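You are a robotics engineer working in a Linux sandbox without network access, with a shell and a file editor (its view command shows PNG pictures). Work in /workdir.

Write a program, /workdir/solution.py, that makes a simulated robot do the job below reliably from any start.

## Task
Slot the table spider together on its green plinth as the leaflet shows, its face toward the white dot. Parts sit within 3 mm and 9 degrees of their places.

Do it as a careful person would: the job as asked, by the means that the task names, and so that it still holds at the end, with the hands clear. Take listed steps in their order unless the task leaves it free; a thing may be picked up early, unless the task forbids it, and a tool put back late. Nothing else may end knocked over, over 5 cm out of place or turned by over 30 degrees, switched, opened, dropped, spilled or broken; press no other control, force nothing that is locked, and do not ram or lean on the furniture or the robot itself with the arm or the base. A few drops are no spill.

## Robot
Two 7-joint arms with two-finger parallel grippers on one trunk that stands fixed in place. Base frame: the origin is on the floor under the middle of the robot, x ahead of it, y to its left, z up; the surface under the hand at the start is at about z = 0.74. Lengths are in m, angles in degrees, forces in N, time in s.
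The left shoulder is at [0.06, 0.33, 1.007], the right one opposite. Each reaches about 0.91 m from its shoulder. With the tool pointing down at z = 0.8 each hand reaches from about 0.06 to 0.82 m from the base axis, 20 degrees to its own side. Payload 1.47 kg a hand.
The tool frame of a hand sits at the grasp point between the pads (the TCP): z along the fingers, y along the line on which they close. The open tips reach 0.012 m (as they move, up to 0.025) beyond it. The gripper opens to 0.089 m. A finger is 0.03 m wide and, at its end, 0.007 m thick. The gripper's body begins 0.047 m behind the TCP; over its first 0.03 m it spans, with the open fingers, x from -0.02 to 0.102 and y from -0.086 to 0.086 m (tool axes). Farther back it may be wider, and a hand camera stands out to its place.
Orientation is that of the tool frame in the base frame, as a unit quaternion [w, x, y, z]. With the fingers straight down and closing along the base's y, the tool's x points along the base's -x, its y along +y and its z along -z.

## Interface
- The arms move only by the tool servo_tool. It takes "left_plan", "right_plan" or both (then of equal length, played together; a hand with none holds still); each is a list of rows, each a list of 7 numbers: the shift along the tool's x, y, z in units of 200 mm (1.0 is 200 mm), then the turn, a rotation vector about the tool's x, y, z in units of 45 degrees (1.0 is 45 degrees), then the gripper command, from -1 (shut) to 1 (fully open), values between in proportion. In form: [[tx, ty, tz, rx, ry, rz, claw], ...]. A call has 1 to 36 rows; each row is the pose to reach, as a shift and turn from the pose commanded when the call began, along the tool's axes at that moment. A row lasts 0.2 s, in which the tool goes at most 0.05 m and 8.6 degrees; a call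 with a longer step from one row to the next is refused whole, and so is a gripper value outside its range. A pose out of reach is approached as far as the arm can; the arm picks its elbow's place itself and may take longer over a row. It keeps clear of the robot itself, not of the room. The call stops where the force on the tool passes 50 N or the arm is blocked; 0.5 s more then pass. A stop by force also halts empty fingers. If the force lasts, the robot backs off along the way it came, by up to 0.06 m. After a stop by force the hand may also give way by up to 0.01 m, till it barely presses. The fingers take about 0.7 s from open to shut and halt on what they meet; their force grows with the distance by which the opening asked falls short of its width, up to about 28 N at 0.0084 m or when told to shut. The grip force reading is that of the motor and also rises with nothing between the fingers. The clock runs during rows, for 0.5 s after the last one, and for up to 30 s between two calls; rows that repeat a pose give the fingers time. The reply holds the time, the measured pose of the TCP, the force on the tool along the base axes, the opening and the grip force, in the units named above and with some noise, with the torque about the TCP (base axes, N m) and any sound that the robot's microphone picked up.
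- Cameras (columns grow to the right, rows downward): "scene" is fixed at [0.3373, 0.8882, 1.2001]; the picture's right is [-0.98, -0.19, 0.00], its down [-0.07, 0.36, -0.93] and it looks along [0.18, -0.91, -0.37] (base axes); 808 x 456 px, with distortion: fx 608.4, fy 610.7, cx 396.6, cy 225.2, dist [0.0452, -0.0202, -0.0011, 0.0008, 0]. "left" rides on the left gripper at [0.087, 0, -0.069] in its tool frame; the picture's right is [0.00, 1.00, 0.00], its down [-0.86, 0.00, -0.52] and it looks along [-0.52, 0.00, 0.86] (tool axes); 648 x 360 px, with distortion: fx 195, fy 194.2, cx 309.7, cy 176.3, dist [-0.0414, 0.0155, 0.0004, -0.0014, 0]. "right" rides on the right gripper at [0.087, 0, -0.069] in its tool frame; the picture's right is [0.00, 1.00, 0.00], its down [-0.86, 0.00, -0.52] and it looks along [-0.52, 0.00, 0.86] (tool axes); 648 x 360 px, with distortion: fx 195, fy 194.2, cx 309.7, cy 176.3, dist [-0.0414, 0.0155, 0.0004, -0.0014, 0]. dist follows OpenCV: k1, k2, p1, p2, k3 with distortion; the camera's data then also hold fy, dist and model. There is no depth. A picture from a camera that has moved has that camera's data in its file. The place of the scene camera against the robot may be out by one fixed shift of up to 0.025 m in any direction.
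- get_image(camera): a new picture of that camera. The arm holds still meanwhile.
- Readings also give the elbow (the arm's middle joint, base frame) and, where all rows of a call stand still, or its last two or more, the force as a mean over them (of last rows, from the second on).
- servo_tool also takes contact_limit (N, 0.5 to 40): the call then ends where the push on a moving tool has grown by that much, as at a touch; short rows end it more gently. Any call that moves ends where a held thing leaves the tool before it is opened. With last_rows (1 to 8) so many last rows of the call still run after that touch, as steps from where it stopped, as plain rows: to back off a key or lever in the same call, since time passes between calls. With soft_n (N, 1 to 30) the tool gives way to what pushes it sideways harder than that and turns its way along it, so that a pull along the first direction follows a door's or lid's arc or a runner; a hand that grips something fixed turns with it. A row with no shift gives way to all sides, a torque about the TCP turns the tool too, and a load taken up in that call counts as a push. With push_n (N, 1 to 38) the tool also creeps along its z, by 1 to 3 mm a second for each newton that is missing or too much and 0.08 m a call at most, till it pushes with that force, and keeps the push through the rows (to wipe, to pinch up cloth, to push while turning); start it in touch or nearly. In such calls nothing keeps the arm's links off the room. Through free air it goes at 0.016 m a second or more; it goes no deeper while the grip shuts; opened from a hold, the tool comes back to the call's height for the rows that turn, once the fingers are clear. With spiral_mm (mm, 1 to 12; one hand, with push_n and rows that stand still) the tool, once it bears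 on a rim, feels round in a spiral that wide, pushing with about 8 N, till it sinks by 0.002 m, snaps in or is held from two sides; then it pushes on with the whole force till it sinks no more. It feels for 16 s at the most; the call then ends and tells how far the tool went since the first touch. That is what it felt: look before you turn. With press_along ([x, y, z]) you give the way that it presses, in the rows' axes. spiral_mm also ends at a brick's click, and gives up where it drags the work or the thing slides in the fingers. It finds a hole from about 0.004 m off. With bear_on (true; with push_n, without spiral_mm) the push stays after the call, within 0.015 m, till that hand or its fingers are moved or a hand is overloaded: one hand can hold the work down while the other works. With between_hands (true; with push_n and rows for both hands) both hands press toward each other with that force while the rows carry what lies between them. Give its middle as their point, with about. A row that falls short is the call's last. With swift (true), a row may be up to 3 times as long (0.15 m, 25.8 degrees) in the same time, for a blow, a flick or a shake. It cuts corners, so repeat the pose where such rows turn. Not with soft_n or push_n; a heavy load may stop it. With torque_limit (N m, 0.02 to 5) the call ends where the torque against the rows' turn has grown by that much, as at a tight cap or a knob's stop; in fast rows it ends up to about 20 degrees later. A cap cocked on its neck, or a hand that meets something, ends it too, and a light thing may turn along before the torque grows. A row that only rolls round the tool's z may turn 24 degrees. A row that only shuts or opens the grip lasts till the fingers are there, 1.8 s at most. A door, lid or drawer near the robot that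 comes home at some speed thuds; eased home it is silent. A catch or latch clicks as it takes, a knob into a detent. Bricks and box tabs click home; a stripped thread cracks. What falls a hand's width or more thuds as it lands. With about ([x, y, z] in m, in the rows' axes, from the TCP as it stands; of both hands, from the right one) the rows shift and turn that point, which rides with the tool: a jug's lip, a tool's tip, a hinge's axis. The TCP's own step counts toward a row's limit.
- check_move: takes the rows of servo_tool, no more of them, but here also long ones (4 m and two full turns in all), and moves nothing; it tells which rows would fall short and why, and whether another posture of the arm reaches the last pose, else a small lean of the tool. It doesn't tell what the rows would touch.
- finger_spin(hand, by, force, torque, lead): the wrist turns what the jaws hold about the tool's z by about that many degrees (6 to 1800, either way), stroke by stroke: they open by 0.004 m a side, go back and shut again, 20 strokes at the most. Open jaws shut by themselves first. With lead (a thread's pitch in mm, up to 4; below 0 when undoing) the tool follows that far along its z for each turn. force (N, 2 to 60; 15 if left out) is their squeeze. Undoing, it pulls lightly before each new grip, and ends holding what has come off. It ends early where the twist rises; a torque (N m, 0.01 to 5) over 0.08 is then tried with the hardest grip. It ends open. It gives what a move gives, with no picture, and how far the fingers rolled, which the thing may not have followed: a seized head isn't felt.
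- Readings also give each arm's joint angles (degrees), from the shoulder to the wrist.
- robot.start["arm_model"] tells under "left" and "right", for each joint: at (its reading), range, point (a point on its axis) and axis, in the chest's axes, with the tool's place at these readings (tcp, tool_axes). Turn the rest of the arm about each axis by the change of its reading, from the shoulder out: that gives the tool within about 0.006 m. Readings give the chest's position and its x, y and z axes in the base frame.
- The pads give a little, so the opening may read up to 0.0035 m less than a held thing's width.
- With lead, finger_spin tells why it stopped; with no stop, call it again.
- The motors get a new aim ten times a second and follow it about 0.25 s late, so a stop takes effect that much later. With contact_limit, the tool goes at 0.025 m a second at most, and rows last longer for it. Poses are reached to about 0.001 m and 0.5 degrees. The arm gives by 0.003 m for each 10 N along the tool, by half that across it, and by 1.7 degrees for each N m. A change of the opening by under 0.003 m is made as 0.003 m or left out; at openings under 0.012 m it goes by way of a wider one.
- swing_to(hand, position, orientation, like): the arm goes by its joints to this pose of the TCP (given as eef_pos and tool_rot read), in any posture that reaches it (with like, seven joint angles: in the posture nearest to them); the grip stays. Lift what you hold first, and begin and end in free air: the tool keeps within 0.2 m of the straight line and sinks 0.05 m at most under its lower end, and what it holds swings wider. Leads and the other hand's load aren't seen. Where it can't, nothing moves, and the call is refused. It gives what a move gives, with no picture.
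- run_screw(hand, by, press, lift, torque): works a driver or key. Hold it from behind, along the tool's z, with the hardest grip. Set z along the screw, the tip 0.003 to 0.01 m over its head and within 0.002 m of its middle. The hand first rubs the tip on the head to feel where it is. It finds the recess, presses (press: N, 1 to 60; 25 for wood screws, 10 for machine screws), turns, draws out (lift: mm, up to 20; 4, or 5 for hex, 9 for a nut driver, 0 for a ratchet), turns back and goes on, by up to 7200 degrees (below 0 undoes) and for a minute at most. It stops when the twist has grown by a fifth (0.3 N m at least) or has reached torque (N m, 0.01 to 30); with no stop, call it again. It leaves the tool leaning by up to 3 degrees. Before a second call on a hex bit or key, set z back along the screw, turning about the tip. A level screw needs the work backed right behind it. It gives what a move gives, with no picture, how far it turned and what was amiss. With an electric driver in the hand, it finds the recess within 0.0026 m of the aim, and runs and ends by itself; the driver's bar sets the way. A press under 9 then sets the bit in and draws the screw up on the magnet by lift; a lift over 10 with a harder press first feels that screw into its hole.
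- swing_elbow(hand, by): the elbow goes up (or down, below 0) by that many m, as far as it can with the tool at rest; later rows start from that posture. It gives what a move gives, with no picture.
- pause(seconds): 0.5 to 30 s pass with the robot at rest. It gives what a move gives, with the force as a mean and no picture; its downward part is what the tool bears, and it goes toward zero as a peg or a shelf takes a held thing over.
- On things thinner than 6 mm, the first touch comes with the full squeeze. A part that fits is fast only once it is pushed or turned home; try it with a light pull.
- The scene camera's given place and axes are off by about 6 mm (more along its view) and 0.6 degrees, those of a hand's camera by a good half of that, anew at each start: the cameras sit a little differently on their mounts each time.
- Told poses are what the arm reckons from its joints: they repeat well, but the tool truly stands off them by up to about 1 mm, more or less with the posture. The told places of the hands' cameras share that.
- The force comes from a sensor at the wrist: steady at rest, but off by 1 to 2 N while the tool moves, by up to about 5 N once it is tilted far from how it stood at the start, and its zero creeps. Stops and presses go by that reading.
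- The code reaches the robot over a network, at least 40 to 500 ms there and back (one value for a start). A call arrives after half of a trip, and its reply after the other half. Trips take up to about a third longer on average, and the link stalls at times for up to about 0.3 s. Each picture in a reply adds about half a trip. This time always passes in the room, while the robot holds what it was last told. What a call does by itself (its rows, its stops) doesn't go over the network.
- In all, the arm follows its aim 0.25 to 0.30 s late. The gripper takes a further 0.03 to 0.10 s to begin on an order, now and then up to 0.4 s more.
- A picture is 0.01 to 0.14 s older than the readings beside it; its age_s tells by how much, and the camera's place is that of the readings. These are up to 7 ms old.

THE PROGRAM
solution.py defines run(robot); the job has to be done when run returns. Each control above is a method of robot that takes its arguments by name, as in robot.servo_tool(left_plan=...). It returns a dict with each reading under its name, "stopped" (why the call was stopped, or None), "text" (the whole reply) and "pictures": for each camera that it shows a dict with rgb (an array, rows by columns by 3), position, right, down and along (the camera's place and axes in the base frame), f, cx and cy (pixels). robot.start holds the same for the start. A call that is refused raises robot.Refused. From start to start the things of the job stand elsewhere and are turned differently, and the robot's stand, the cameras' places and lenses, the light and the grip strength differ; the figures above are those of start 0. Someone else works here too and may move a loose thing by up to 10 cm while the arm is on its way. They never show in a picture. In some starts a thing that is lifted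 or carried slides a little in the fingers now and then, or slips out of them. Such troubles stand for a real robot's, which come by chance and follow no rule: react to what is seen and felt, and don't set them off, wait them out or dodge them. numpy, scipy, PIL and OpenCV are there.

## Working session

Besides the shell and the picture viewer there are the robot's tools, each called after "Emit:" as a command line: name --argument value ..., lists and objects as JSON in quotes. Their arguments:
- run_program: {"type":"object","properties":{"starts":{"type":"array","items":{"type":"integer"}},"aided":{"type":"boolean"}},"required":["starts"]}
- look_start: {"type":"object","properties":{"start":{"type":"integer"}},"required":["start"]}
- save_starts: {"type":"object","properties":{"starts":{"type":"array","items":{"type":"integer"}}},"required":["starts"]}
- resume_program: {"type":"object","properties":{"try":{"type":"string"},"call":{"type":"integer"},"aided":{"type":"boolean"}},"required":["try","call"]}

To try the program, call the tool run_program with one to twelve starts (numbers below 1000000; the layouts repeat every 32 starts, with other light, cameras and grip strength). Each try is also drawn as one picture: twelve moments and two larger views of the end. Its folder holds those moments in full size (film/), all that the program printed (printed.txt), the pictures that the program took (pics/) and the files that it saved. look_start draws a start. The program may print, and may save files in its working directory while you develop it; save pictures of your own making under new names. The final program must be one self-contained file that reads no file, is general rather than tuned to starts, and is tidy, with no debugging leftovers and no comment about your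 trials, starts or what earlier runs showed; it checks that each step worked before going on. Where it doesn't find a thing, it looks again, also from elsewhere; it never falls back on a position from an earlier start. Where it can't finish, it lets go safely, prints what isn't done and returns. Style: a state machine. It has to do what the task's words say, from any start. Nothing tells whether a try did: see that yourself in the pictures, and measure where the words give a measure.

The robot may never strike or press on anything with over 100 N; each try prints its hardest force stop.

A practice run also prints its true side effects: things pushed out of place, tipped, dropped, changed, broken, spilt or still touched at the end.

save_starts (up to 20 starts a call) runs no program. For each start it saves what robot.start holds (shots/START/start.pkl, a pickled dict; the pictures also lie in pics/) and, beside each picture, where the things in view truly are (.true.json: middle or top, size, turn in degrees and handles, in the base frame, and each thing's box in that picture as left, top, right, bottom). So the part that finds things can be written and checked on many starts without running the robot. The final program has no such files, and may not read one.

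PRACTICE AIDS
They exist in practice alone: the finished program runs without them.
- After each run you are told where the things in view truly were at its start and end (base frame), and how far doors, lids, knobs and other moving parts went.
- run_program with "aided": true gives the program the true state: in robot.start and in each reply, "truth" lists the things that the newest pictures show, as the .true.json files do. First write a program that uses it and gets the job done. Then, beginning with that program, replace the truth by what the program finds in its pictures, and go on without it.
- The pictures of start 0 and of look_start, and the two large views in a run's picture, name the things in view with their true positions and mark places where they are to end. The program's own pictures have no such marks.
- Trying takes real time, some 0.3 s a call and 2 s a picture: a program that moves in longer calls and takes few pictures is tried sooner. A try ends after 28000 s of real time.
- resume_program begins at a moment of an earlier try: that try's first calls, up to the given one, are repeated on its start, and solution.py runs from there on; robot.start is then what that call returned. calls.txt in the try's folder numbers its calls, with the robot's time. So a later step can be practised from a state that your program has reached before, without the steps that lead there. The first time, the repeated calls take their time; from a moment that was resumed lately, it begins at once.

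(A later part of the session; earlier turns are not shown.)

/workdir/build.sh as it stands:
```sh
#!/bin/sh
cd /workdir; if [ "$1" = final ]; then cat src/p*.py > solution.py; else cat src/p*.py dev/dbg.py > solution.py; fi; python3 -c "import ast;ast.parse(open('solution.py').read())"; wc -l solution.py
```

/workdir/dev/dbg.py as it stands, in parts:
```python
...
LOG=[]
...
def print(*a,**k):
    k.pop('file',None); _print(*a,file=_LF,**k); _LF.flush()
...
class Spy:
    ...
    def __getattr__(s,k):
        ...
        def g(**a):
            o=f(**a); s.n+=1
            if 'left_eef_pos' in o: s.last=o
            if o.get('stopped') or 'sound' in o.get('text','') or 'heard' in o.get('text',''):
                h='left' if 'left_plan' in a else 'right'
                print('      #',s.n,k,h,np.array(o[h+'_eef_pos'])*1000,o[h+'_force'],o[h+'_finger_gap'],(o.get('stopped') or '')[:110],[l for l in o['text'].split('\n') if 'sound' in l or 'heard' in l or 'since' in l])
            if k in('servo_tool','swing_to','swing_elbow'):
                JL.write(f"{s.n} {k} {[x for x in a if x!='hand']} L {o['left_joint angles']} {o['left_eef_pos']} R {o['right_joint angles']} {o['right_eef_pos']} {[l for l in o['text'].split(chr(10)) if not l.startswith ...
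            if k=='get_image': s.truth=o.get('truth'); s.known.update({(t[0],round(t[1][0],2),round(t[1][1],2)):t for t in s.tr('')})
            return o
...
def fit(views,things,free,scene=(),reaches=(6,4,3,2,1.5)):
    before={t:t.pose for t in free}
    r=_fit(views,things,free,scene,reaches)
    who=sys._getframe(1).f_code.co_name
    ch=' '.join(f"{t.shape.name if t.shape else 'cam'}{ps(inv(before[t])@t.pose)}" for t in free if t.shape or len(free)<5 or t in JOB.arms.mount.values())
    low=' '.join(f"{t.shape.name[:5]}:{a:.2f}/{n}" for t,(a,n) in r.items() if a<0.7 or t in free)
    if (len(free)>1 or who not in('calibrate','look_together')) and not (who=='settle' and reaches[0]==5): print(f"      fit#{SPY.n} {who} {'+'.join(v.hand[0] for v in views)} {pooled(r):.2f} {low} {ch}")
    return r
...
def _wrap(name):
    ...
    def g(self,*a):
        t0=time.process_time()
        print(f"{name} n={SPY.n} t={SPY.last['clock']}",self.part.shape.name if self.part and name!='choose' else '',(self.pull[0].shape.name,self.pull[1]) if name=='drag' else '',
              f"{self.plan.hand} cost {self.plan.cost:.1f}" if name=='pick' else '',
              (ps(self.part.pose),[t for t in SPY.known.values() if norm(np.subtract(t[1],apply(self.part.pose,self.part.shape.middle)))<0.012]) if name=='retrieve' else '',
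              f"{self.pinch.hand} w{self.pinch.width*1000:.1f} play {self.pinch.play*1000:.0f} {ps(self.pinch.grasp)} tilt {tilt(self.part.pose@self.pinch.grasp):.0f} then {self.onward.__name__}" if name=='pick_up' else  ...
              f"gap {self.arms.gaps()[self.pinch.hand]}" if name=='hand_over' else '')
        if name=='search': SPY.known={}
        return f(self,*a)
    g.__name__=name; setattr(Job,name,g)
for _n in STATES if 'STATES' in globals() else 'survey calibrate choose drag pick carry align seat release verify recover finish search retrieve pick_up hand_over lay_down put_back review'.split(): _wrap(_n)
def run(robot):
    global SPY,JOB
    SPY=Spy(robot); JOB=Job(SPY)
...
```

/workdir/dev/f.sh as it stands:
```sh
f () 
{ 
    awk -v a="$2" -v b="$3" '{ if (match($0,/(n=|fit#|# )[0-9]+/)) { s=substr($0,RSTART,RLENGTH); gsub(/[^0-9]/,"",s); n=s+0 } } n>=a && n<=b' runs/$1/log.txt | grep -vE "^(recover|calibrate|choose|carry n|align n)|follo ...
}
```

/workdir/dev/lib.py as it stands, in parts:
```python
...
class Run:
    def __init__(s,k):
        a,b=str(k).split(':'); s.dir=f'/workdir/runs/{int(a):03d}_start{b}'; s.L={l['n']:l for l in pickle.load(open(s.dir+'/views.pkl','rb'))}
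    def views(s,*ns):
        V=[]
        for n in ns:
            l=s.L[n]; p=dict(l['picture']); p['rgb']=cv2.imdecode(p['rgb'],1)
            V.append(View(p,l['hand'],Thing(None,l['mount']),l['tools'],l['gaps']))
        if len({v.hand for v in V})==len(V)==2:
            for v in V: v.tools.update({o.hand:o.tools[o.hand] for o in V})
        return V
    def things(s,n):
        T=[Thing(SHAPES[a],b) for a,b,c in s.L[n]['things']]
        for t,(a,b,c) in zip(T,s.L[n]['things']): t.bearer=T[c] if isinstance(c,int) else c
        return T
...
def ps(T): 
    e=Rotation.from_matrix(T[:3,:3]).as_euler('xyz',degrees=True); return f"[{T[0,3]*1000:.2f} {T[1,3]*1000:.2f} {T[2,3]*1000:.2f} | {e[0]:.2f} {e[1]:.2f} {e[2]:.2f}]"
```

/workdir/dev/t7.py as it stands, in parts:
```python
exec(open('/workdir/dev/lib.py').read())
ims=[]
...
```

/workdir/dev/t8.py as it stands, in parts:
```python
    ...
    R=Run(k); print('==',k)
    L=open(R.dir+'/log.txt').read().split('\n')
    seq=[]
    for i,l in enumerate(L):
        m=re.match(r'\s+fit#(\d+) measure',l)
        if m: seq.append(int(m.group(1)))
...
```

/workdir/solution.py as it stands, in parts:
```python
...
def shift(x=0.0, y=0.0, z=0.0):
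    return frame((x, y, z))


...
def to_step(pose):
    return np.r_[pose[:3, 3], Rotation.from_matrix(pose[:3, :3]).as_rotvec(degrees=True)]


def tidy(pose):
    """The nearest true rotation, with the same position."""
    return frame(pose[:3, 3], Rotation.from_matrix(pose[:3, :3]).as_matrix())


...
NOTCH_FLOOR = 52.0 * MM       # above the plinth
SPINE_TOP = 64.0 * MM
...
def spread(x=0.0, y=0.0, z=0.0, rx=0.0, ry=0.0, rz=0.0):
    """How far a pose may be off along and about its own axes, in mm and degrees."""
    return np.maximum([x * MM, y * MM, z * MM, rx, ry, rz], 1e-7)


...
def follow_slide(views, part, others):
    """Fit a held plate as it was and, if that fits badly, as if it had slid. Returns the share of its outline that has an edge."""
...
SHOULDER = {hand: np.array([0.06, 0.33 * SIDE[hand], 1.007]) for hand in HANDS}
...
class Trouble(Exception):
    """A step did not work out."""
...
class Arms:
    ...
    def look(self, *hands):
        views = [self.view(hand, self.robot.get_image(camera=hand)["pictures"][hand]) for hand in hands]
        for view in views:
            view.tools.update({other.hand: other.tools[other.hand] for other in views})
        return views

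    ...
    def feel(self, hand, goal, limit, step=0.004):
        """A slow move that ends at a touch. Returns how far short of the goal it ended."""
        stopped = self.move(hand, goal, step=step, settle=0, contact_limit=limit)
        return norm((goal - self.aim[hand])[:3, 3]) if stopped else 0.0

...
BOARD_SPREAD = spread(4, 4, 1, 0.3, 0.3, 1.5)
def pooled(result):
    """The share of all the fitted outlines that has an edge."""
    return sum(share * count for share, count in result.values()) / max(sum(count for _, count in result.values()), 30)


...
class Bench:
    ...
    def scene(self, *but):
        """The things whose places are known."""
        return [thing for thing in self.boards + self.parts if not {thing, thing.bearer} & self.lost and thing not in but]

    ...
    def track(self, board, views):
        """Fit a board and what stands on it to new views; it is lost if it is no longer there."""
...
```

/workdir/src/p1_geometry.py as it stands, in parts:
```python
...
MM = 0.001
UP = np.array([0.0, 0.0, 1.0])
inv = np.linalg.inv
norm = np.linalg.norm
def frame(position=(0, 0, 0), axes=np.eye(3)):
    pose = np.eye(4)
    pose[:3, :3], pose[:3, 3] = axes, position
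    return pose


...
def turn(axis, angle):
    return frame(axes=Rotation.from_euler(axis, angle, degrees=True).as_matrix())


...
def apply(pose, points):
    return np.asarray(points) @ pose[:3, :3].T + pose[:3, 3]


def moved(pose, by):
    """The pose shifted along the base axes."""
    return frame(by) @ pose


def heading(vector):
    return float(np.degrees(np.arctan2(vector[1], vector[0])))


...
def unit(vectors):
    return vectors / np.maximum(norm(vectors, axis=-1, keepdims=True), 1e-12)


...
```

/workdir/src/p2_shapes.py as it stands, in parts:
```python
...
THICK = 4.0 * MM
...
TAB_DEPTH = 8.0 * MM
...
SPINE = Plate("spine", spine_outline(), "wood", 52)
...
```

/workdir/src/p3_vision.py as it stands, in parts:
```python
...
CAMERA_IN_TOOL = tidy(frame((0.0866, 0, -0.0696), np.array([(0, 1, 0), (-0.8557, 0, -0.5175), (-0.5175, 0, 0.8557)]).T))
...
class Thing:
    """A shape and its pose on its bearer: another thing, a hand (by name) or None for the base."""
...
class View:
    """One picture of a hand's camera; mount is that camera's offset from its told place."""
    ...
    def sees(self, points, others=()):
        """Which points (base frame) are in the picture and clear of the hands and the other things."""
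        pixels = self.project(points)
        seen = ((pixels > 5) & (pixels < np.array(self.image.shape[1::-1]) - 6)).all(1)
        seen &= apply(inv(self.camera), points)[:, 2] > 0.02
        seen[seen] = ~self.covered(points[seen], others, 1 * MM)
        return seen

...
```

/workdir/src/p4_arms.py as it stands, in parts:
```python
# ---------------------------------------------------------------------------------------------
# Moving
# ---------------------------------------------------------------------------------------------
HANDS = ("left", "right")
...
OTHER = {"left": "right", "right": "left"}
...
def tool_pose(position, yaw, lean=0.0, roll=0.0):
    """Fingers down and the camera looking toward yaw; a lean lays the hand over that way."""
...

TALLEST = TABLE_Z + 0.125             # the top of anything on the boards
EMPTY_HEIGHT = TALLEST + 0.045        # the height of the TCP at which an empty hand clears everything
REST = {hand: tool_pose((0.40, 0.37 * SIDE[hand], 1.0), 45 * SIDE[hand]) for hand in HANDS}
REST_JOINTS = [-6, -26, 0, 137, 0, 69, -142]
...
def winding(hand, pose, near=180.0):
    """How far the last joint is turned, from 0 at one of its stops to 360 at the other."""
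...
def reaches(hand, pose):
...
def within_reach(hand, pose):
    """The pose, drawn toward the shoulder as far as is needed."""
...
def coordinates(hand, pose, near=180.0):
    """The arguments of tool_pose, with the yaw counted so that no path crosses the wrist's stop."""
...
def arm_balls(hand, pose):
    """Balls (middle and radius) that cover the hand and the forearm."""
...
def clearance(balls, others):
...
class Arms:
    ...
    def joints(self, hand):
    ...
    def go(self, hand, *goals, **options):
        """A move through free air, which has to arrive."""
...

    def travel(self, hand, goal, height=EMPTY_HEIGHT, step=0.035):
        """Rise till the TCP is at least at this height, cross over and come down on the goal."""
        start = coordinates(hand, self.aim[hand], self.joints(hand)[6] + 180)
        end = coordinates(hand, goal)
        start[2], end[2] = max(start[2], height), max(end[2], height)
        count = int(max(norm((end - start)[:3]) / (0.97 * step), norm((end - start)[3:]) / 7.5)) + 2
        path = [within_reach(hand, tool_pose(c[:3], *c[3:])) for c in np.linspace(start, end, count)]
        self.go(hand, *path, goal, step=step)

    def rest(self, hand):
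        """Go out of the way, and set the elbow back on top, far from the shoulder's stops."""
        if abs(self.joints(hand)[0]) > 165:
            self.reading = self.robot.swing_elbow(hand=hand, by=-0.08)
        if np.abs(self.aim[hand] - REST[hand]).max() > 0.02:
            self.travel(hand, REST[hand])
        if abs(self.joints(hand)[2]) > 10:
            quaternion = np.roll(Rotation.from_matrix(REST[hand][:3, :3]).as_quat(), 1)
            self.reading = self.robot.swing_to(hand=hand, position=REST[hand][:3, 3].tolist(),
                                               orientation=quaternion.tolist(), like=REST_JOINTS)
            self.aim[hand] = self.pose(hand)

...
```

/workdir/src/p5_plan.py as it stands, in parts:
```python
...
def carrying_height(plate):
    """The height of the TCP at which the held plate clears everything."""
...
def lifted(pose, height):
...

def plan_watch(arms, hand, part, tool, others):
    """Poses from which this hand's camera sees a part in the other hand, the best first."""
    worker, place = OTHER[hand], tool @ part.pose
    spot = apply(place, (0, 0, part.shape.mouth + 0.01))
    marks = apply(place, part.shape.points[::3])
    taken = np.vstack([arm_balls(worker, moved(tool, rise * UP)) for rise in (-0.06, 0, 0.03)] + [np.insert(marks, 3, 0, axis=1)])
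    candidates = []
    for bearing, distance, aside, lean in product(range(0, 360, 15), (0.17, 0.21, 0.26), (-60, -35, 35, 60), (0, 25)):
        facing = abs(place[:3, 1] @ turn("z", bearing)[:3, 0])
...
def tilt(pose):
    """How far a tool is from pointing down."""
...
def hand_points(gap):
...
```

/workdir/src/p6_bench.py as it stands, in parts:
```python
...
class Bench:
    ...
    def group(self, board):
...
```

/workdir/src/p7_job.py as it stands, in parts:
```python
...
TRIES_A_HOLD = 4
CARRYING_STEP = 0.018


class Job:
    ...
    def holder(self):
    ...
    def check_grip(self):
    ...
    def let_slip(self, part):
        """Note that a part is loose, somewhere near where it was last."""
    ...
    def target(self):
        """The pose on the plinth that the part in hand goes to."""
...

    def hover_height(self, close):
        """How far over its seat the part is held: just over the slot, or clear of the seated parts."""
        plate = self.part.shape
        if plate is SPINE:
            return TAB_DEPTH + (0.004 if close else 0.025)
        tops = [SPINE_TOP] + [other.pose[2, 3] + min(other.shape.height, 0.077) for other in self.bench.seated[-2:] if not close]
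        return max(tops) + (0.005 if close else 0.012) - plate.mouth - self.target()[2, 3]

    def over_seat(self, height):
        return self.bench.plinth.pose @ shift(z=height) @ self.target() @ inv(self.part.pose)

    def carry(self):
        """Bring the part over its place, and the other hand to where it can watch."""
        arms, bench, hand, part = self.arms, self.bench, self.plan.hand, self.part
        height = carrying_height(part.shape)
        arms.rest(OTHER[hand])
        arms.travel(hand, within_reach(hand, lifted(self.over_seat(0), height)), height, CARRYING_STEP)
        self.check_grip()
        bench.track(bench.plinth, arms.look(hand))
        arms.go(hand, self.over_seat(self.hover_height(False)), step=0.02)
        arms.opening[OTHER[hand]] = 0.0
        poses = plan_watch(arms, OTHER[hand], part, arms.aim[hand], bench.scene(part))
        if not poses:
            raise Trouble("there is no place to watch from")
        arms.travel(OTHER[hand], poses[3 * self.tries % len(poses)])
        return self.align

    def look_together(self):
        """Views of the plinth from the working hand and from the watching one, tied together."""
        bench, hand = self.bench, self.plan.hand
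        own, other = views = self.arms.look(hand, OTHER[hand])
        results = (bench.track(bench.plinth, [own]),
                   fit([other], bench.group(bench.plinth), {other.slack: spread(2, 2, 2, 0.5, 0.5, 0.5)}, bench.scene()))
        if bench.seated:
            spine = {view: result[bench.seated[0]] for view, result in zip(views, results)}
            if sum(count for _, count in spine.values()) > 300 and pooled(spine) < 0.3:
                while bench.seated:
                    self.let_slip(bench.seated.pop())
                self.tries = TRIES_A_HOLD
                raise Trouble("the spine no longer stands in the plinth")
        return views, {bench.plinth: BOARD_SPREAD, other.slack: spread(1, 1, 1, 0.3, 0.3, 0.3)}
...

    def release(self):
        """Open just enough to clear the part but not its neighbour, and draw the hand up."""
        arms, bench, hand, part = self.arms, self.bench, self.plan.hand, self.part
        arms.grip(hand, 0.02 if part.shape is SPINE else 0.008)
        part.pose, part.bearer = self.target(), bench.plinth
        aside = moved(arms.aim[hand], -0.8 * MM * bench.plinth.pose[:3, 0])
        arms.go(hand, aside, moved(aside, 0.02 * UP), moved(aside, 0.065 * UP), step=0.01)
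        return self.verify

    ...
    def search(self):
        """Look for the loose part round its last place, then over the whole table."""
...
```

```bash
cd /workdir && sed -E 's/"(left|right) joints allow[^"]*"//' runs/021_start8/joints.txt | grep -E "^(311|312|313|314|315) " | cut -c1-520;  sed -E 's/"(left|right) joints allow[^"]*"//' runs/021_start11/joints.txt | grep -E "^(467|468|469|470) " | cut -c1-520; . dev/f.sh; f 021_start15 30 107 | grep -vE "fit#.* (close_on|settle|rate)"; sed -E 's/"(left|right) joints allow[^"]*"//' runs/021_start15/joints.txt | grep -E "^(52|53|54|55) " | cut -c1-620
```

```text
311 servo_tool ['left_plan'] L [29.3, -31.1, -30.4, 136.4, -15.7, 71.5, -127.3] [0.3995, 0.3707, 0.9988] R [-5.5, -26.0, -1.1, 136.3, -0.5, 69.8, -141.3] [0.3999, -0.37, 1.0] []
312 swing_to ['position', 'orientation', 'like'] L [-5.6, -26.1, -0.9, 136.4, -0.5, 69.7, -141.2] [0.3999, 0.37, 1.0] R [-5.5, -26.0, -1.1, 136.3, -0.5, 69.8, -141.3] [0.3998, -0.3701, 1.0] []
313 servo_tool ['right_plan'] L [-5.5, -26.1, -1.1, 136.4, -0.5, 69.7, -141.2] [0.3998, 0.3701, 1.0003] R [4.1, 20.2, 19.5, 106.9, 12.3, 56.3, 22.2] [0.5362, -0.0791, 0.8862] []
314 servo_tool ['right_plan'] L [-5.5, -26.1, -1.1, 136.4, -0.5, 69.7, -141.2] [0.3997, 0.3701, 1.0003] R [4.6, 24.2, 19.2, 109.2, 12.3, 49.4, 20.6] [0.5397, -0.0779, 0.8423] []
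315 servo_tool ['right_plan'] L [-5.5, -26.1, -1.1, 136.4, -0.5, 69.7, -141.2] [0.3996, 0.3701, 1.0003] R [4.5, 24.8, 19.2, 108.3, 12.3, 50.5, 20.4] [0.5405, -0.078, 0.8423] []
467 servo_tool ['left_plan'] L [55.6, -43.6, -48.5, 134.5, -31.3, 79.3, -112.4] [0.4004, 0.3705, 0.9993] R [-5.3, -26.0, -1.2, 136.4, -0.7, 69.7, -141.3] [0.4001, -0.3699, 0.9994] []
468 swing_to ['position', 'orientation', 'like'] L [-5.4, -26.1, -1.3, 136.4, -0.4, 69.8, -141.6] [0.3997, 0.3703, 1.0002] R [-5.3, -26.0, -1.2, 136.4, -0.7, 69.7, -141.3] [0.4, -0.37, 0.9994] []
469 servo_tool ['right_plan'] L [-5.2, -26.1, -1.4, 136.4, -0.5, 69.7, -141.5] [0.3998, 0.3701, 1.0002] R [10.4, 42.9, 10.2, 74.5, 20.4, 59.9, 0.8] [0.6744, -0.0495, 0.8779] []
470 servo_tool ['right_plan'] L [-5.2, -26.1, -1.4, 136.4, -0.5, 69.7, -141.5] [0.3997, 0.3701, 1.0003] R [10.0, 46.2, 10.7, 76.1, 21.2, 55.1, -1.7] [0.6774, -0.0504, 0.8356] []
 fit#34 track r 0.92 disc :1.00/201 large:0.57/124 disc rack[0.4 3.9 0.3 | 0.2 -0.0 0.2]
pick n=34 t=71.1 spine right cost 1.5 
 fit#36 track r 0.86 disc :1.00/164 disc rack[-0.1 0.3 -0.1 | -0.1 0.0 -0.0]
 fit#38 track r 0.94 disc :1.00/105 large:0.65/124 disc rack[-0.0 0.1 0.3 | -0.1 0.0 0.0]
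 fit#40 track r 0.80 disc :1.00/90 large:0.62/124 disc rack[-0.3 -0.2 -0.2 | -0.0 0.0 -0.0]
 fit#44 track r 1.00 plinth[0.6 0.3 -0.3 | 0.0 0.1 0.0]
 fit#48 track r 1.00 plinth[-0.0 0.2 0.5 | -0.1 -0.0 0.0]
 fit#48 measure r+l 0.95 spine:0.90/726 plinth[0.0 -0.0 -0.0 | 0.0 0.0 0.0]  spine[0.0 0.0 -0.0 | -0.0 -0.0 0.0]
 fit#51 track r 1.00 plinth[-0.1 -0.2 0.3 | 0.0 -0.1 0.0]
 fit#51 measure r+l 0.92 spine:0.87/756 plinth[0.0 -0.0 -0.0 | 0.0 -0.0 0.0]  spine[0.0 0.0 -0.0 | 0.0 -0.0 -0.0]
seat n=51 t=96.2 spine 
 # 52 servo_tool right [674.6 -15.1 830.9] [0.0, 0.0, 0.8] 0.004 row 7 
seat: the spine stopped 7 mm over its seat
 fit#57 track r 1.00 plinth[0.6 0.2 -0.6 | -0.0 0.1 -0.1]
 fit#61 track r 1.00 plinth[0.1 0.3 0.7 | 0.0 0.0 -0.0]
 fit#61 measure r+l 0.94 spine:0.90/698 plinth[0.0 -0.0 -0.0 | 0.0 0.0 0.0]  spine[-0.0 -0.0 -0.0 | -0.0 -0.0 0.0]
 fit#64 track r 1.00 plinth[-0.2 0.0 0.2 | -0.0 -0.1 -0.0]
 fit#64 measure r+l 0.92 spine:0.87/729 plinth[0.0 -0.0 -0.0 | 0.0 -0.0 0.0]  spine[0.0 -0.0 -0.0 | -0.0 -0.0 -0.0]
seat n=64 t=134.6 spine 
 # 65 servo_tool right [674. -15.4 829.6] [-0.2, -0.3, 0.7] 0.004 row 8 
seat: the spine stopped 6 mm over its seat
 fit#71 track r 1.00 plinth[-0.5 -0.6 -0.8 | 0.0 0.1 0.0]
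 fit#75 track r 1.00 plinth[0.1 0.4 0.6 | -0.0 0.0 0.0]
 fit#75 measure r+l 0.95 spine:0.91/641 plinth[0.0 -0.1 -0.0 | 0.1 -0.0 0.0]  spine[0.0 -0.0 -0.0 | -0.0 -0.0 -0.0]
 fit#78 track r 1.00 plinth[-0.1 -0.0 0.1 | -0.1 -0.1 -0.0]
 fit#78 measure r+l 0.94 spine:0.90/653 plinth[0.0 -0.0 -0.0 | 0.0 0.0 0.0]  spine[0.1 -0.1 -0.0 | -0.1 0.0 -0.0]
seat n=78 t=174.7 spine 
 # 79 servo_tool right [674.8 -14.9 827.9] [0.0, -0.3, 1.1] 0.004 row 8 
seat: the spine stopped 5 mm over its seat
 # 84 servo_tool right [668.1 -18.5 927.9] [0.1, 0.1, 0.0] 0.0 row 6 the held thing left the tool; the commanded pose is now the measured one []
carry: the right hand did not arrive: row 6 the held thing left the tool; the commanded pose is now the measured one
search n=86 t=209.7 spine 
 fit#96 track r+r+r+r+r 0.85 plinth[1.3 1.6 -0.6 | -0.1 0.0 0.2]
retrieve n=96 t=223.8 spine ('[691.2 -14.6 753.4 | 90.0 0.0 178.7]', [('spider spine', [0.691, 0.022, 0.754], 179.0, 90)]) 
pick_up n=96 t=223.8 spine left w72.0 play 12 [18.5 15.9 36.0 | -90.0 0.0 -180.0] tilt 0 then hand_over 
 fit#101 pick_up l 0.96 spine:0.96/560 spine[1.2 0.5 1.2 | -0.2 0.3 0.1]
 # 102 servo_tool left [673.3 22.5 766.4] [0.5, -0.2, 0.8] 0.084 row 12 
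hand_over n=105 t=261.9 spine gap 0.0716
hand_over: the right hand did not arrive: it fell short
52 servo_tool ['right_plan', 'contact_limit'] L [3.6, 22.7, 11.2, 96.3, -5.1, 61.4, 46.1] [0.6193, 0.2012, 0.9147] R [35.6, 55.3, -16.0, 57.6, 14.0, 68.8, 20.0] [0.6746, -0.0151, 0.8309] [, "stopped in row 7 (right hand): the force on the tool changed by as much as was asked; the commanded pose now lies on the row's line, as far along as the tool got"]
53 servo_tool ['right_plan', 'push_n', 'spiral_mm', 'press_along'] L [3.6, 22.7, 11.2, 96.3, -5.1, 61.4, 46.1] [0.6191, 0.2012, 0.9148] R [34.8, 56.0, -14.5, 56.4, 12.7, 69.0, 20.0] [0.6764, -0.013, 0.8296] [, 'the right tool went since the first touch: [0.0017, 0.0016, -0.0012]']
54 servo_tool ['right_plan'] L [3.6, 22.7, 11.2, 96.3, -5.1, 61.4, 46.1] [0.6193, 0.2013, 0.9147] R [34.8, 55.3, -14.5, 57.5, 13.0, 68.7, 20.7] [0.6742, -0.0141, 0.8297] []
55 servo_tool ['left_plan'] L [-4.9, -26.3, -1.5, 136.6, -0.8, 69.3, -141.4] [0.4004, 0.3702, 1.0003] R [34.8, 55.4, -14.5, 57.4, 13.0, 68.7, 20.7] [0.6743, -0.0143, 0.8296] []
```

```bash
cd /workdir && cat > dev/t9.py <<'E'
exec(open('/workdir/dev/lib.py').read())
import re,os,ast
for d in sorted(glob.glob('runs/0*_start*')):
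    if not os.path.exists(d+'/views.pkl') or not os.path.exists(d+'/joints.txt') or not os.path.exists(d+'/log.txt'): continue
    k=re.sub(r'.*/0*(\d+)_start(\d+)',r'\1:\2',d)
    if int(k.split(':')[0])<int(sys.argv[1]): continue
    try: R=Run(k)
    except Exception as e: continue
    J={int(l.split()[0]):l for l in open(d+'/joints.txt')}
    for m in re.finditer(r'seat n=(\d+) t=\S+ spine',open(d+'/log.txt').read()):
        n=int(m.group(1)); T=R.things(n); held=[t for t in T if t.bearer in HANDS][0]; h=held.bearer
        def pos(j): return np.array(ast.literal_eval(re.search(r'%s \[.*?\] (\[.*?\])'%h[0].upper(),J[j]).group(1)))
        P=T[0].pose; top=R.L[n]['tools'][h]; a=pos(n+1); Rp=P[:3,:3].T
        s=f"{k} yaw {heading(P[:3,0]):.0f} x {P[0,3]:.2f} tilt {tilt(top):.0f} inhand {ps(held.pose)} first {(Rp@(a-top[:3,3])*1000).round(1)}"
        if n+2 in J and 'spiral' in J[n+2]: s+=f" spiral {(Rp@(pos(n+2)-top[:3,3])*1000).round(1)} "+(re.search(r'hand\): (.{18})',J[n+2]).group(1) if 'stopped' in J[n+2] else 'NONE')
        print(re.sub(' +',' ',s))
E
python3 dev/t9.py 8
```

```text
19:3 yaw -2 x 0.69 tilt 0 inhand [-0.26 0.40 75.40 | -179.93 -0.15 -0.17] first [ 0.7 0.4 -4.9] spiral [ 0.9 4.7 -13.2] it sank and bears 
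19:7 yaw -1 x 0.66 tilt 10 inhand [-8.43 0.22 76.26 | -179.76 -10.15 0.28] first [-0.1 0.1 -4.1] spiral [ -0.5 0.2 -13. ] it sank and bears 
20:1 yaw -4 x 0.64 tilt 0 inhand [19.88 -0.04 76.33 | -179.74 0.27 -0.08] first [ 0.4 -0.4 -4.5] spiral [ -4.3 -5.5 -13.3] it sank and bears 
20:2 yaw -5 x 0.58 tilt 0 inhand [0.50 0.30 77.17 | -179.71 0.10 0.37] first [ 0.4 0.7 -4.3] spiral [ -0.3 0.8 -12.3] it sank and bears 
20:6 yaw 1 x 0.71 tilt 0 inhand [-0.04 1.05 76.47 | -179.68 0.00 -179.73] first [ 0.4 0.4 -4.4] spiral [ 0.3 0.5 -11.9] it sank and bears 
20:9 yaw 6 x 0.73 tilt 1 inhand [16.55 -0.16 82.03 | -179.50 0.08 0.18] first [ 0.7 -0.1 -2.8] spiral [ -3. -4.4 -11.4] it sank and bears 
21:11 yaw 7 x 0.74 tilt 9 inhand [-9.06 1.29 76.05 | 179.23 -9.74 0.09] first [ 0.8 0.2 -4.2] spiral [ -0.9 6.7 -12.2] it sank and bears 
21:11 yaw 7 x 0.74 tilt 22 inhand [12.47 -1.16 88.06 | -179.08 -21.71 -0.35] first [ 0.8 -0.9 -4.6] spiral [ 1. -4.2 -12.8] it sank and bears 
21:14 yaw 4 x 0.66 tilt 0 inhand [-0.18 0.16 77.00 | 179.85 -0.01 -179.74] first [ 0. 0.3 -4. ] spiral [ -2.5 1.9 -11.7] it sank and bears 
21:15 yaw -179 x 0.69 tilt 0 inhand [20.20 0.18 77.95 | 179.89 -0.12 -179.76] first [-0.4 0.3 -4.2] spiral [-2.2 -1.7 -5.5] NONE
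21:15 yaw -179 x 0.69 tilt 0 inhand [20.29 0.24 76.69 | 179.93 -0.08 -179.79] first [-0.4 0. -3.3] spiral [-0.8 -2.4 -4.9] NONE
21:15 yaw -179 x 0.69 tilt 0 inhand [20.28 0.34 75.12 | 179.98 -0.56 -179.81] first [-0.2 -0.1 -4.2] spiral [-1.8 2.7 -5.5] NONE
21:2 yaw -5 x 0.58 tilt 0 inhand [0.07 0.28 77.33 | -179.65 -0.11 0.33] first [ 0.2 0.4 -4.6] spiral [ 1.4 2.8 -13.7] NONE
21:4 yaw 3 x 0.69 tilt 10 inhand [8.74 -0.27 76.12 | 179.55 -10.22 -179.62] first [ 0.4 -0.1 -4.7] spiral [ -3. -1.7 -12.9] it sank and bears 
21:8 yaw 173 x 0.68 tilt 10 inhand [9.11 0.09 76.33 | -179.99 -9.88 179.99] first [-0.5 0. -4.3] spiral [ -0.7 1.3 -12.6] it sank and bears 
```

```bash
cd /workdir && cp -r src dev/src_021 && python3 - <<'E'
import re
p='src/p4_arms.py'; s=open(p).read()
old=s[s.index('    def travel(self'):s.index('    def rest(self')]
new='''    def route(self, hand, goal, height=EMPTY_HEIGHT, step=0.035):
        """Poses that rise till the TCP is at least at this height, cross over and come down on the goal."""
        start = coordinates(hand, self.aim[hand], self.joints(hand)[6] + 180)
        end = coordinates(hand, goal)
        start[2], end[2] = max(start[2], height), max(end[2], height)
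        count = int(max(norm((end - start)[:3]) / (0.97 * step), norm((end - start)[3:]) / 7.5)) + 2
        return [within_reach(hand, tool_pose(c[:3], *c[3:])) for c in np.linspace(start, end, count)] + [goal]

    def travel(self, hand, goal, height=EMPTY_HEIGHT, step=0.035):
        self.go(hand, *self.route(hand, goal, height, step), step=step)

'''
open(p,'w').write(s.replace(old,new))
p='src/p5_plan.py'; s=open(p).read()
old=s[s.index('def plan_watch('):s.index('# ---------------------------------------------------------------------------------------------\n# Planning how to get a fallen')]
new='''def plan_watch(arms, hand, part, tools, others):
    """Poses from which this hand's camera sees a part in the other hand, at each of that hand's poses; the best first."""
    worker, place = OTHER[hand], tools[0] @ part.pose
    spot, outline = apply(place, (0, 0, part.shape.mouth)), part.shape.points[::3]
    at_slot = np.abs(outline[:, 0]) < (45 if part.shape is SPINE else 5) * MM
    at_slot &= outline[:, 2] < max(part.shape.slot_top, TAB_DEPTH) + MM
    taken = np.vstack([np.vstack([arm_balls(worker, tool), np.insert(apply(tool @ part.pose, outline), 3, 0, axis=1)])
                       for tool in tools + [moved(tools[-1], -0.03 * UP), moved(tools[0], 0.03 * UP)]])
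    hull, candidates = hand_points(0.0), []
    for bearing, distance, aside, lean in product(range(0, 360, 12), (0.15, 0.18, 0.21, 0.25), (-50, -35, -20, 20, 35, 50), (0, -20, -40)):
        if abs(place[:3, 1] @ turn("z", bearing)[:3, 0]) < 0.35:
            continue
        pose = tool_pose((0, 0, 0), bearing + aside, lean)
        eye = apply(frame(spot) @ turn("z", bearing), (-distance, 0, 0.3 * distance))
        pose = lifted(moved(pose, eye - apply(pose, CAMERA_IN_TOOL[:3, 3])), TALLEST + 0.015 - apply(pose, hull)[:, 2].min())
        camera = pose @ CAMERA_IN_TOOL
        local = apply(inv(camera), spot)
        if local[2] > 0.8 * abs(local[0]) + 0.01 and local[2] > 1.5 * abs(local[1]) and reaches(hand, pose):
            if max(pose[0, 3], camera[0, 3]) < spot[0] + 0.1 and clearance(arm_balls(hand, pose), taken) > 0.025:
                candidates.append((abs(unit(camera[:3, 3] - spot) @ place[:3, 1]) / norm(local), pose))
    candidates.sort(key=lambda candidate: -candidate[0])

    def worth(size, pose):
        if min(clearance(arm_balls(hand, passed), taken) for passed in arms.route(hand, pose)) < 0.015:
            return 0
        picture = dict(zip(("right", "down", "along", "position"), (pose @ CAMERA_IN_TOOL)[:3].T), rgb=np.zeros((360, 648, 3)), f=195, cx=310, cy=176)
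        seen = [View(picture, hand, arms.mount[hand], {worker: tool}, {hand: 0.0, worker: THICK}).sees(apply(tool @ part.pose, outline), others)
                for tool in tools]
        return size * (seen[0].mean() * seen[0][at_slot].mean()) * (1 + seen[-1].mean() + seen[-1][at_slot].mean())

    ranked = sorted(((worth(*candidate), candidate[1]) for candidate in candidates[:70]), key=lambda entry: -entry[0])
    return [pose for value, pose in ranked if value > 0.6 * ranked[0][0]]


'''
open(p,'w').write(s.replace(old,new))
E
cat > dev/w1.py <<'E'
exec(open('/workdir/dev/lib.py').read())
import re,time
class A(Arms):
    def __init__(s): s.aim=dict(REST); s.mount={h:Thing(None,np.eye(4)) for h in HANDS}
    def joints(s,h): return REST_JOINTS
for k in sys.argv[1:]:
    R=Run(k); L=open(R.dir+'/log.txt').read().split('\n'); print('==',k); seq=[]; done=set()
    for l in L:
        m=re.match(r'\s+fit#(\d+) measure',l)
        if m: seq.append(int(m.group(1)))
        if l.startswith('carry n'): seq=[]
        if l.startswith('seat n=') and len(seq)>1:
            T=R.things(seq[0]); held=[t for t in T if t.bearer in HANDS][0]; w=held.bearer; h=OTHER[w]
            if T.index(held) in done: continue
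            done.add(T.index(held))
            tools=[R.L[seq[0]]['tools'][w],R.L[seq[-1]]['tools'][w]]
            t0=time.time(); P=plan_watch(A(),h,held,tools,[t for t in T if t is not held]); dt=time.time()-t0
            if not P: print(held.shape.name,'NONE'); continue
            eye=apply(inv(tools[0]@held.pose),(P[0]@CAMERA_IN_TOOL)[:3,3])-(0,0,held.shape.mouth)
            c=coordinates(h,P[0])
            print(f"{held.shape.name[:6]} {h[0]} n{len(P)} d {norm(eye)*1000:.0f} face {abs(unit(eye)[1]):.2f} pos {c[:3].round(2)} yaw {c[3]:.0f} lean {c[4]:.0f} wind {winding(h,P[0]):.0f} {dt:.1f}s")
E
python3 dev/w1.py 21:8 21:2 21:4 20:6
```

```text
== 21:8
spine l n46 d 247 face 0.85 pos [ 0.65 -0.04  0.91] yaw 244 lean -40 wind 263 1.7s
small  l n51 d 225 face 0.82 pos [ 0.42 -0.03  0.91] yaw -16 lean -40 wind 40 1.0s
medium l n46 d 191 face 0.72 pos [0.5  0.01 0.91] yaw 2 lean -40 wind 51 1.0s
large  l n51 d 188 face 0.58 pos [0.55 0.01 0.91] yaw -10 lean -40 wind 32 1.1s
medium l n41 d 188 face 0.40 pos [ 0.43 -0.05  0.93] yaw 238 lean -40 wind 266 1.0s
small  l n39 d 188 face 0.58 pos [0.58 0.   0.93] yaw -10 lean -40 wind 29 1.0s
== 21:2
spine l n64 d 248 face 0.85 pos [0.52 0.15 0.91] yaw 229 lean -40 wind 235 1.9s
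small  l n64 d 225 face 0.88 pos [ 0.51 -0.    0.91] yaw 286 lean -40 wind 310 0.8s
medium l n38 d 220 face 0.90 pos [ 0.49 -0.    0.91] yaw 286 lean -40 wind 311 1.0s
large  l n41 d 219 face 0.90 pos [0.47 0.   0.92] yaw 286 lean -40 wind 312 1.0s
medium l n36 d 219 face 0.90 pos [0.53 0.1  0.93] yaw -4 lean -40 wind 31 0.9s
small  l n50 d 188 face 0.81 pos [0.55 0.16 0.93] yaw 14 lean -40 wind 46 0.9s
short  r n31 d 219 face 0.85 pos [ 0.49 -0.08  0.92] yaw -11 lean -40 wind 57 1.3s
long l r n16 d 220 face 0.85 pos [ 0.47 -0.08  0.91] yaw -11 lean -40 wind 59 1.5s
long l r n21 d 220 face 0.84 pos [ 0.45 -0.08  0.91] yaw -11 lean -40 wind 62 1.4s
short  r n34 d 220 face 0.84 pos [ 0.43 -0.08  0.91] yaw -11 lean -40 wind 64 1.2s
face l n43 d 191 face 0.89 pos [0.42 0.15 0.91] yaw 26 lean -40 wind 74 0.8s
== 21:4
spine l n59 d 248 face 0.85 pos [0.62 0.15 0.91] yaw 241 lean -40 wind 245 1.7s
small  l n51 d 225 face 0.90 pos [0.56 0.13 0.91] yaw 23 lean -40 wind 59 0.8s
medium l n41 d 220 face 0.85 pos [0.48 0.02 0.91] yaw 286 lean -40 wind 308 0.9s
large  l n41 d 219 face 0.85 pos [0.49 0.03 0.92] yaw 301 lean -40 wind 326 1.0s
medium l n46 d 219 face 0.85 pos [0.52 0.12 0.94] yaw -4 lean -40 wind 30 0.9s
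small  l n46 d 188 face 0.74 pos [0.55 0.17 0.93] yaw 14 lean -40 wind 45 0.8s
short  r n37 d 219 face 0.90 pos [ 0.48 -0.04  0.92] yaw 4 lean -40 wind 42 1.2s
long l r n17 d 220 face 0.90 pos [ 0.46 -0.07  0.91] yaw -11 lean -40 wind 61 1.4s
long l r n18 d 220 face 0.90 pos [ 0.44 -0.07  0.91] yaw -11 lean -40 wind 63 1.4s
short  r n45 d 220 face 0.90 pos [ 0.42 -0.04  0.91] yaw 4 lean -40 wind 49 1.2s
face r n45 d 220 face 0.90 pos [ 0.41 -0.04  0.91] yaw 4 lean -40 wind 52 0.8s
== 20:6
spine l n46 d 247 face 0.84 pos [0.78 0.03 0.91] yaw 299 lean -40 wind 313 1.6s
small  l n35 d 224 face 0.84 pos [0.64 0.   0.91] yaw 11 lean -40 wind 51 0.7s
medium l n32 d 219 face 0.76 pos [ 0.64 -0.01  0.91] yaw -16 lean -40 wind 19 0.6s
large  l n29 d 219 face 0.76 pos [0.62 0.02 0.92] yaw -1 lean -40 wind 36 0.6s
medium l n29 d 219 face 0.76 pos [ 0.6  -0.01  0.94] yaw -16 lean -40 wind 22 0.6s
small  l n37 d 219 face 0.76 pos [0.58 0.05 0.93] yaw 14 lean -40 wind 55 0.6s
short  r n41 d 219 face 0.94 pos [ 0.52 -0.19  0.92] yaw -23 lean -40 wind 55 1.1s
long l r n23 d 220 face 0.94 pos [ 0.5  -0.19  0.91] yaw -23 lean -40 wind 57 1.2s
long l r n18 d 221 face 0.95 pos [ 0.46 -0.17  0.91] yaw -35 lean -40 wind 77 1.1s
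short  r n37 d 220 face 0.94 pos [ 0.46 -0.19  0.91] yaw -23 lean -40 wind 61 1.1s
face l n43 d 261 face 0.86 pos [ 0.43 -0.01  0.92] yaw -4 lean -40 wind 54 0.7s
```

```bash
cd /workdir && python3 - <<'E'
p='src/p5_plan.py'; s=open(p).read()
s=s.replace("candidates.append((abs(unit(camera[:3, 3] - spot) @ place[:3, 1]) / norm(local), pose))","candidates.append(((unit(camera[:3, 3] - spot) @ place[:3, 1]) ** 2 / norm(local), pose))")
s=s.replace("* (1 + seen[-1].mean() + seen[-1][at_slot].mean())","* (2 + seen[-1].mean() + seen[-1][at_slot].mean())")
open(p,'w').write(s)
p='src/p7_job.py'; s=open(p).read()
old=s[s.index('    def hover_height(self'):s.index('    def release(self')]
new='''    def hover_height(self, close):
        """How far over its seat the part is held: just over the slot, or clear of the seated parts."""
        plate = self.part.shape
        if plate is SPINE:
            return TAB_DEPTH + (0.004 if close else 0.025)
        tops = [SPINE_TOP] + [other.pose[2, 3] + min(other.shape.height, 0.077) for other in self.bench.seated[-2:] if not close]
        return max(tops) + (0.003 if close else 0.012) - plate.mouth - self.target()[2, 3]

    def tip_side(self):
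        """The side, along the plinth's y, toward which the spine is tipped: that of the working arm."""
        return np.sign(apply(inv(self.bench.plinth.pose), SHOULDER[self.plan.hand])[1])

    def over_seat(self, height):
        """The tool's pose that holds the part over its seat. The spine comes in tipped, with one edge of its tabs over the slots."""
        tip = shift(y=-1.8 * MM * self.tip_side()) @ turn("x", -SPINE_TIP * self.tip_side()) if self.part.shape is SPINE else np.eye(4)
        return self.bench.plinth.pose @ shift(z=height) @ self.target() @ tip @ inv(self.part.pose)

    def carry(self):
        """Bring the part over its place, and the other hand to where it can watch."""
        arms, bench, hand, part = self.arms, self.bench, self.plan.hand, self.part
        height = carrying_height(part.shape)
        arms.rest(OTHER[hand])
        arms.travel(hand, within_reach(hand, lifted(self.over_seat(0), height)), height, CARRYING_STEP)
        self.check_grip()
        bench.track(bench.plinth, arms.look(hand))
        hovers = [self.over_seat(self.hover_height(close)) for close in (False, True)]
        arms.go(hand, hovers[0], step=0.02)
        arms.opening[OTHER[hand]] = 0.0
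        poses = plan_watch(arms, OTHER[hand], part, hovers, bench.scene(part))
        if not poses:
            raise Trouble("there is no place to watch from")
        arms.travel(OTHER[hand], poses[3 * self.tries % len(poses)])
        return self.align

    def look_together(self):
        """Views of the plinth from the working hand and from the watching one, tied together."""
        bench, hand = self.bench, self.plan.hand
        own, other = views = self.arms.look(hand, OTHER[hand])
        results = (bench.track(bench.plinth, [own]),
                   fit([other], bench.group(bench.plinth), {other.slack: spread(2, 2, 2, 0.5, 0.5, 0.5)}, bench.scene()))
        if bench.seated:
            spine = {view: result[bench.seated[0]] for view, result in zip(views, results)}
            if sum(count for _, count in spine.values()) > 300 and pooled(spine) < 0.3:
                while bench.seated:
                    self.let_slip(bench.seated.pop())
                self.tries = TRIES_A_HOLD
                raise Trouble("the spine no longer stands in the plinth")
        return views, {bench.plinth: BOARD_SPREAD, other.slack: spread(1, 1, 1, 0.3, 0.3, 0.3)}

    def measure(self, close):
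        """Fit the held part and the plinth. Returns the tool's pose as its camera tells it.

        Close over the seat the slot may be hidden: there the part only shifts, and None is returned if it has slid.
        """
        bench, part = self.bench, self.part
        self.check_grip()
        views, free = self.look_together()
        last, leeway = part.pose, spread(0.5, 0.2, 0.5, 0.2, 0.5, 0.2)
        if close:
            share = fit(views, [part], {part: spread(2, 0.3, 2, 0.2, 0.2, 0.2)}, bench.scene(), (3, 2, 1.5))[part][0]
            if share < 0.6 or norm((part.pose - last)[:3, 3]) > 1.5 * MM:
                return None
            leeway[4] = 0.2
        elif follow_slide(views, part, bench.scene()) < 0.5:
            part.pose = last
            raise Trouble(f"cannot make out the {part.shape.name} in the fingers")
        fit(views, bench.group(bench.plinth) + [part], {**free, part: leeway}, bench.scene(), (2, 1.5))
        return views[0].tools[self.plan.hand]

    def align(self):
        """Measure the part where its slot is in full view, then come down to just over the seat and correct there."""
        arms, hand, close = self.arms, self.plan.hand, False
        for attempt in range(7):
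            tool = self.measure(close)
            if tool is None:
                close = False
                arms.go(hand, self.over_seat(self.hover_height(close)), step=0.012)
                continue
            goal = self.over_seat(self.hover_height(True))
            mouth = self.part.pose @ shift(z=self.part.shape.mouth)
            miss = to_step(inv(goal @ mouth) @ tool @ mouth)
            if norm(miss[:2]) < (0.35 + 0.12 * attempt) * MM and abs(miss[2]) < 1.5 * MM and norm(miss[3:]) < 1.5:
                self.drop = self.hover_height(True) + miss[2]
                return self.stand_spine if self.part.shape is SPINE else self.seat
            step, close = arms.aim[hand] @ inv(tool) @ goal, True
            arms.go(hand, lifted(step, arms.aim[hand][2, 3]), step, step=0.012)
        raise Trouble(f"cannot hold the {self.part.shape.name} steady over its slot")

    def stand_spine(self):
        """Dip the edge of the tipped tabs into the slots, slide it against their wall, and stand the spine up as it sinks."""
        arms, bench, hand, side = self.arms, self.bench, self.plan.hand, self.tip_side()
        top = arms.aim[hand]
        floor = top[2, 3] - self.drop
        arms.feel(hand, moved(top, (TAB_DEPTH - 2 * MM - self.drop) * UP), 2.5, step=0.001)
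        pressed = moved(arms.aim[hand], -1 * MM * UP)
        arms.go(hand, pressed, moved(pressed, 4 * MM * side * bench.plinth.pose[:3, 1] - 0.5 * MM * UP), step=0.001)
        foot = arms.aim[hand] @ self.part.pose
        upright = moved(foot @ turn("x", SPINE_TIP * side) @ inv(self.part.pose), -1.5 * MM * UP)
        arms.go(hand, upright, step=0.003)
        foot = (arms.aim[hand] @ self.part.pose)[:3, 3]
        depth = foot[2] - ((top @ self.part.pose)[2, 3] - self.drop)
        short = arms.feel(hand, moved(arms.aim[hand], -(depth + 3 * MM) * UP), 10, step=0.0013) - 3 * MM
        self.check_grip()
        bench.plinth.pose = moved(bench.plinth.pose, (foot - bench.plinth.pose[:3, 3]) * (1, 1, 0))
        if short < 2.5 * MM:
            return self.release
        arms.go(hand, moved(arms.aim[hand], 0.012 * UP), step=0.005)
        raise Trouble(f"the spine stopped {short / MM:.0f} mm over its seat")

    def seat(self):
        """Lower the part slowly. Once both slots have taken each other, it sinks home by its own weight."""
        arms, hand, plate = self.arms, self.plan.hand, self.part.shape
        top = arms.aim[hand]
        short = arms.feel(hand, moved(top, -(self.drop + 1 * MM) * UP), 5, step=0.0013) - 1 * MM
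        self.check_grip()
        if short < min(SPINE_TOP - NOTCH_FLOOR, plate.slot_top - plate.mouth) - 1.5 * MM:
            return self.release
        arms.go(hand, top, step=0.005)
        raise Trouble(f"the {plate.name} stopped {short / MM:.0f} mm over its seat")

'''
s=s.replace(old,new).replace("CARRYING_STEP = 0.018\n","CARRYING_STEP = 0.018\nSPINE_TIP = 15.0\n")
open(p,'w').write(s)
p='dev/dbg.py'; s=open(p).read()
s=s.replace("align seat release","align stand_spine seat release")
s=s.replace("    if (len(free)>1 or who not in('calibrate','look_together')) and not (who=='settle' and reaches[0]==5):","    if (len(free)>1 or who not in('calibrate','look_together')) and who not in('rate','fit_afresh') and not(who=='follow_slide' and reaches[0]==3):")
s=s.replace("""            if k in('servo_tool','swing_to','swing_elbow'):
""","""            if k=='servo_tool' and STATE[0] in('seat','stand_spine') and JOB.holder():
                h=JOB.holder(); P=JOB.part; T=frame(o[h+'_eef_pos'],Rotation.from_quat(np.roll(o[h+'_tool_rot'],-1)).as_matrix())
                e=to_step(inv(JOB.bench.plinth.pose@JOB.target()@shift(z=P.shape.slot_top))@T@OFFSET[0]@P.pose@shift(z=P.shape.slot_top))
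                print('      @',s.n,(e[:3]*1000).round(1),e[3:].round(1),'F',(JOB.bench.plinth.pose@JOB.target())[:3,:3].T@o[h+'_force'])
            if k in('servo_tool','swing_to','swing_elbow'):
""")
s=s.replace("LOG=[]\n","LOG=[]; STATE=['']; OFFSET=[np.eye(4)]\n")
s=s.replace("        if name=='search': SPY.known={}\n","""        if name=='search': SPY.known={}
        STATE[0]=name
        if name in('seat','stand_spine'):
            l=LOG[-2]; cam=tidy(frame(l['picture']['position'],np.array([l['picture'][k] for k in ('right','down','along')]).T))
            OFFSET[0]=inv(l['tools'][l['hand']])@cam@inv(CAMERA_IN_TOOL)
""")
open(p,'w').write(s)
E
cat > dev/exp_spine.py <<'E'

_stand=Job.stand_spine
TRIAL=[0]
ERR=[(0,0,0),(0,0,0),(0.7,1,0),(-0.7,-1,0),(0,0,0.8),(0.5,-0.7,-0.8)]
def stand_spine(self):
    arms,hand=self.arms,self.plan.hand
    if TRIAL[0]>=len(ERR): return None
    e=ERR[TRIAL[0]]; TRIAL[0]+=1
    foot=frame((arms.aim[hand]@self.part.pose)[:3,3],self.bench.plinth.pose[:3,:3])
    if any(e): arms.go(hand,foot@shift(e[0]*MM,e[1]*MM*self.tip_side())@turn('z',e[2])@inv(foot)@arms.aim[hand])
    try: _stand(self); print('TRIAL',e,'OK'); arms.go(hand,moved(arms.aim[hand],0.016*UP),step=0.004)
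    except Trouble as t: print('TRIAL',e,t)
    STATE[0]=''
    arms.go(hand,self.over_seat(self.hover_height(False)),step=0.012)
    return self.align
Job.stand_spine=stand_spine
E
./build.sh && cat dev/exp_spine.py >> solution.py
```

```text
1870 solution.py
```

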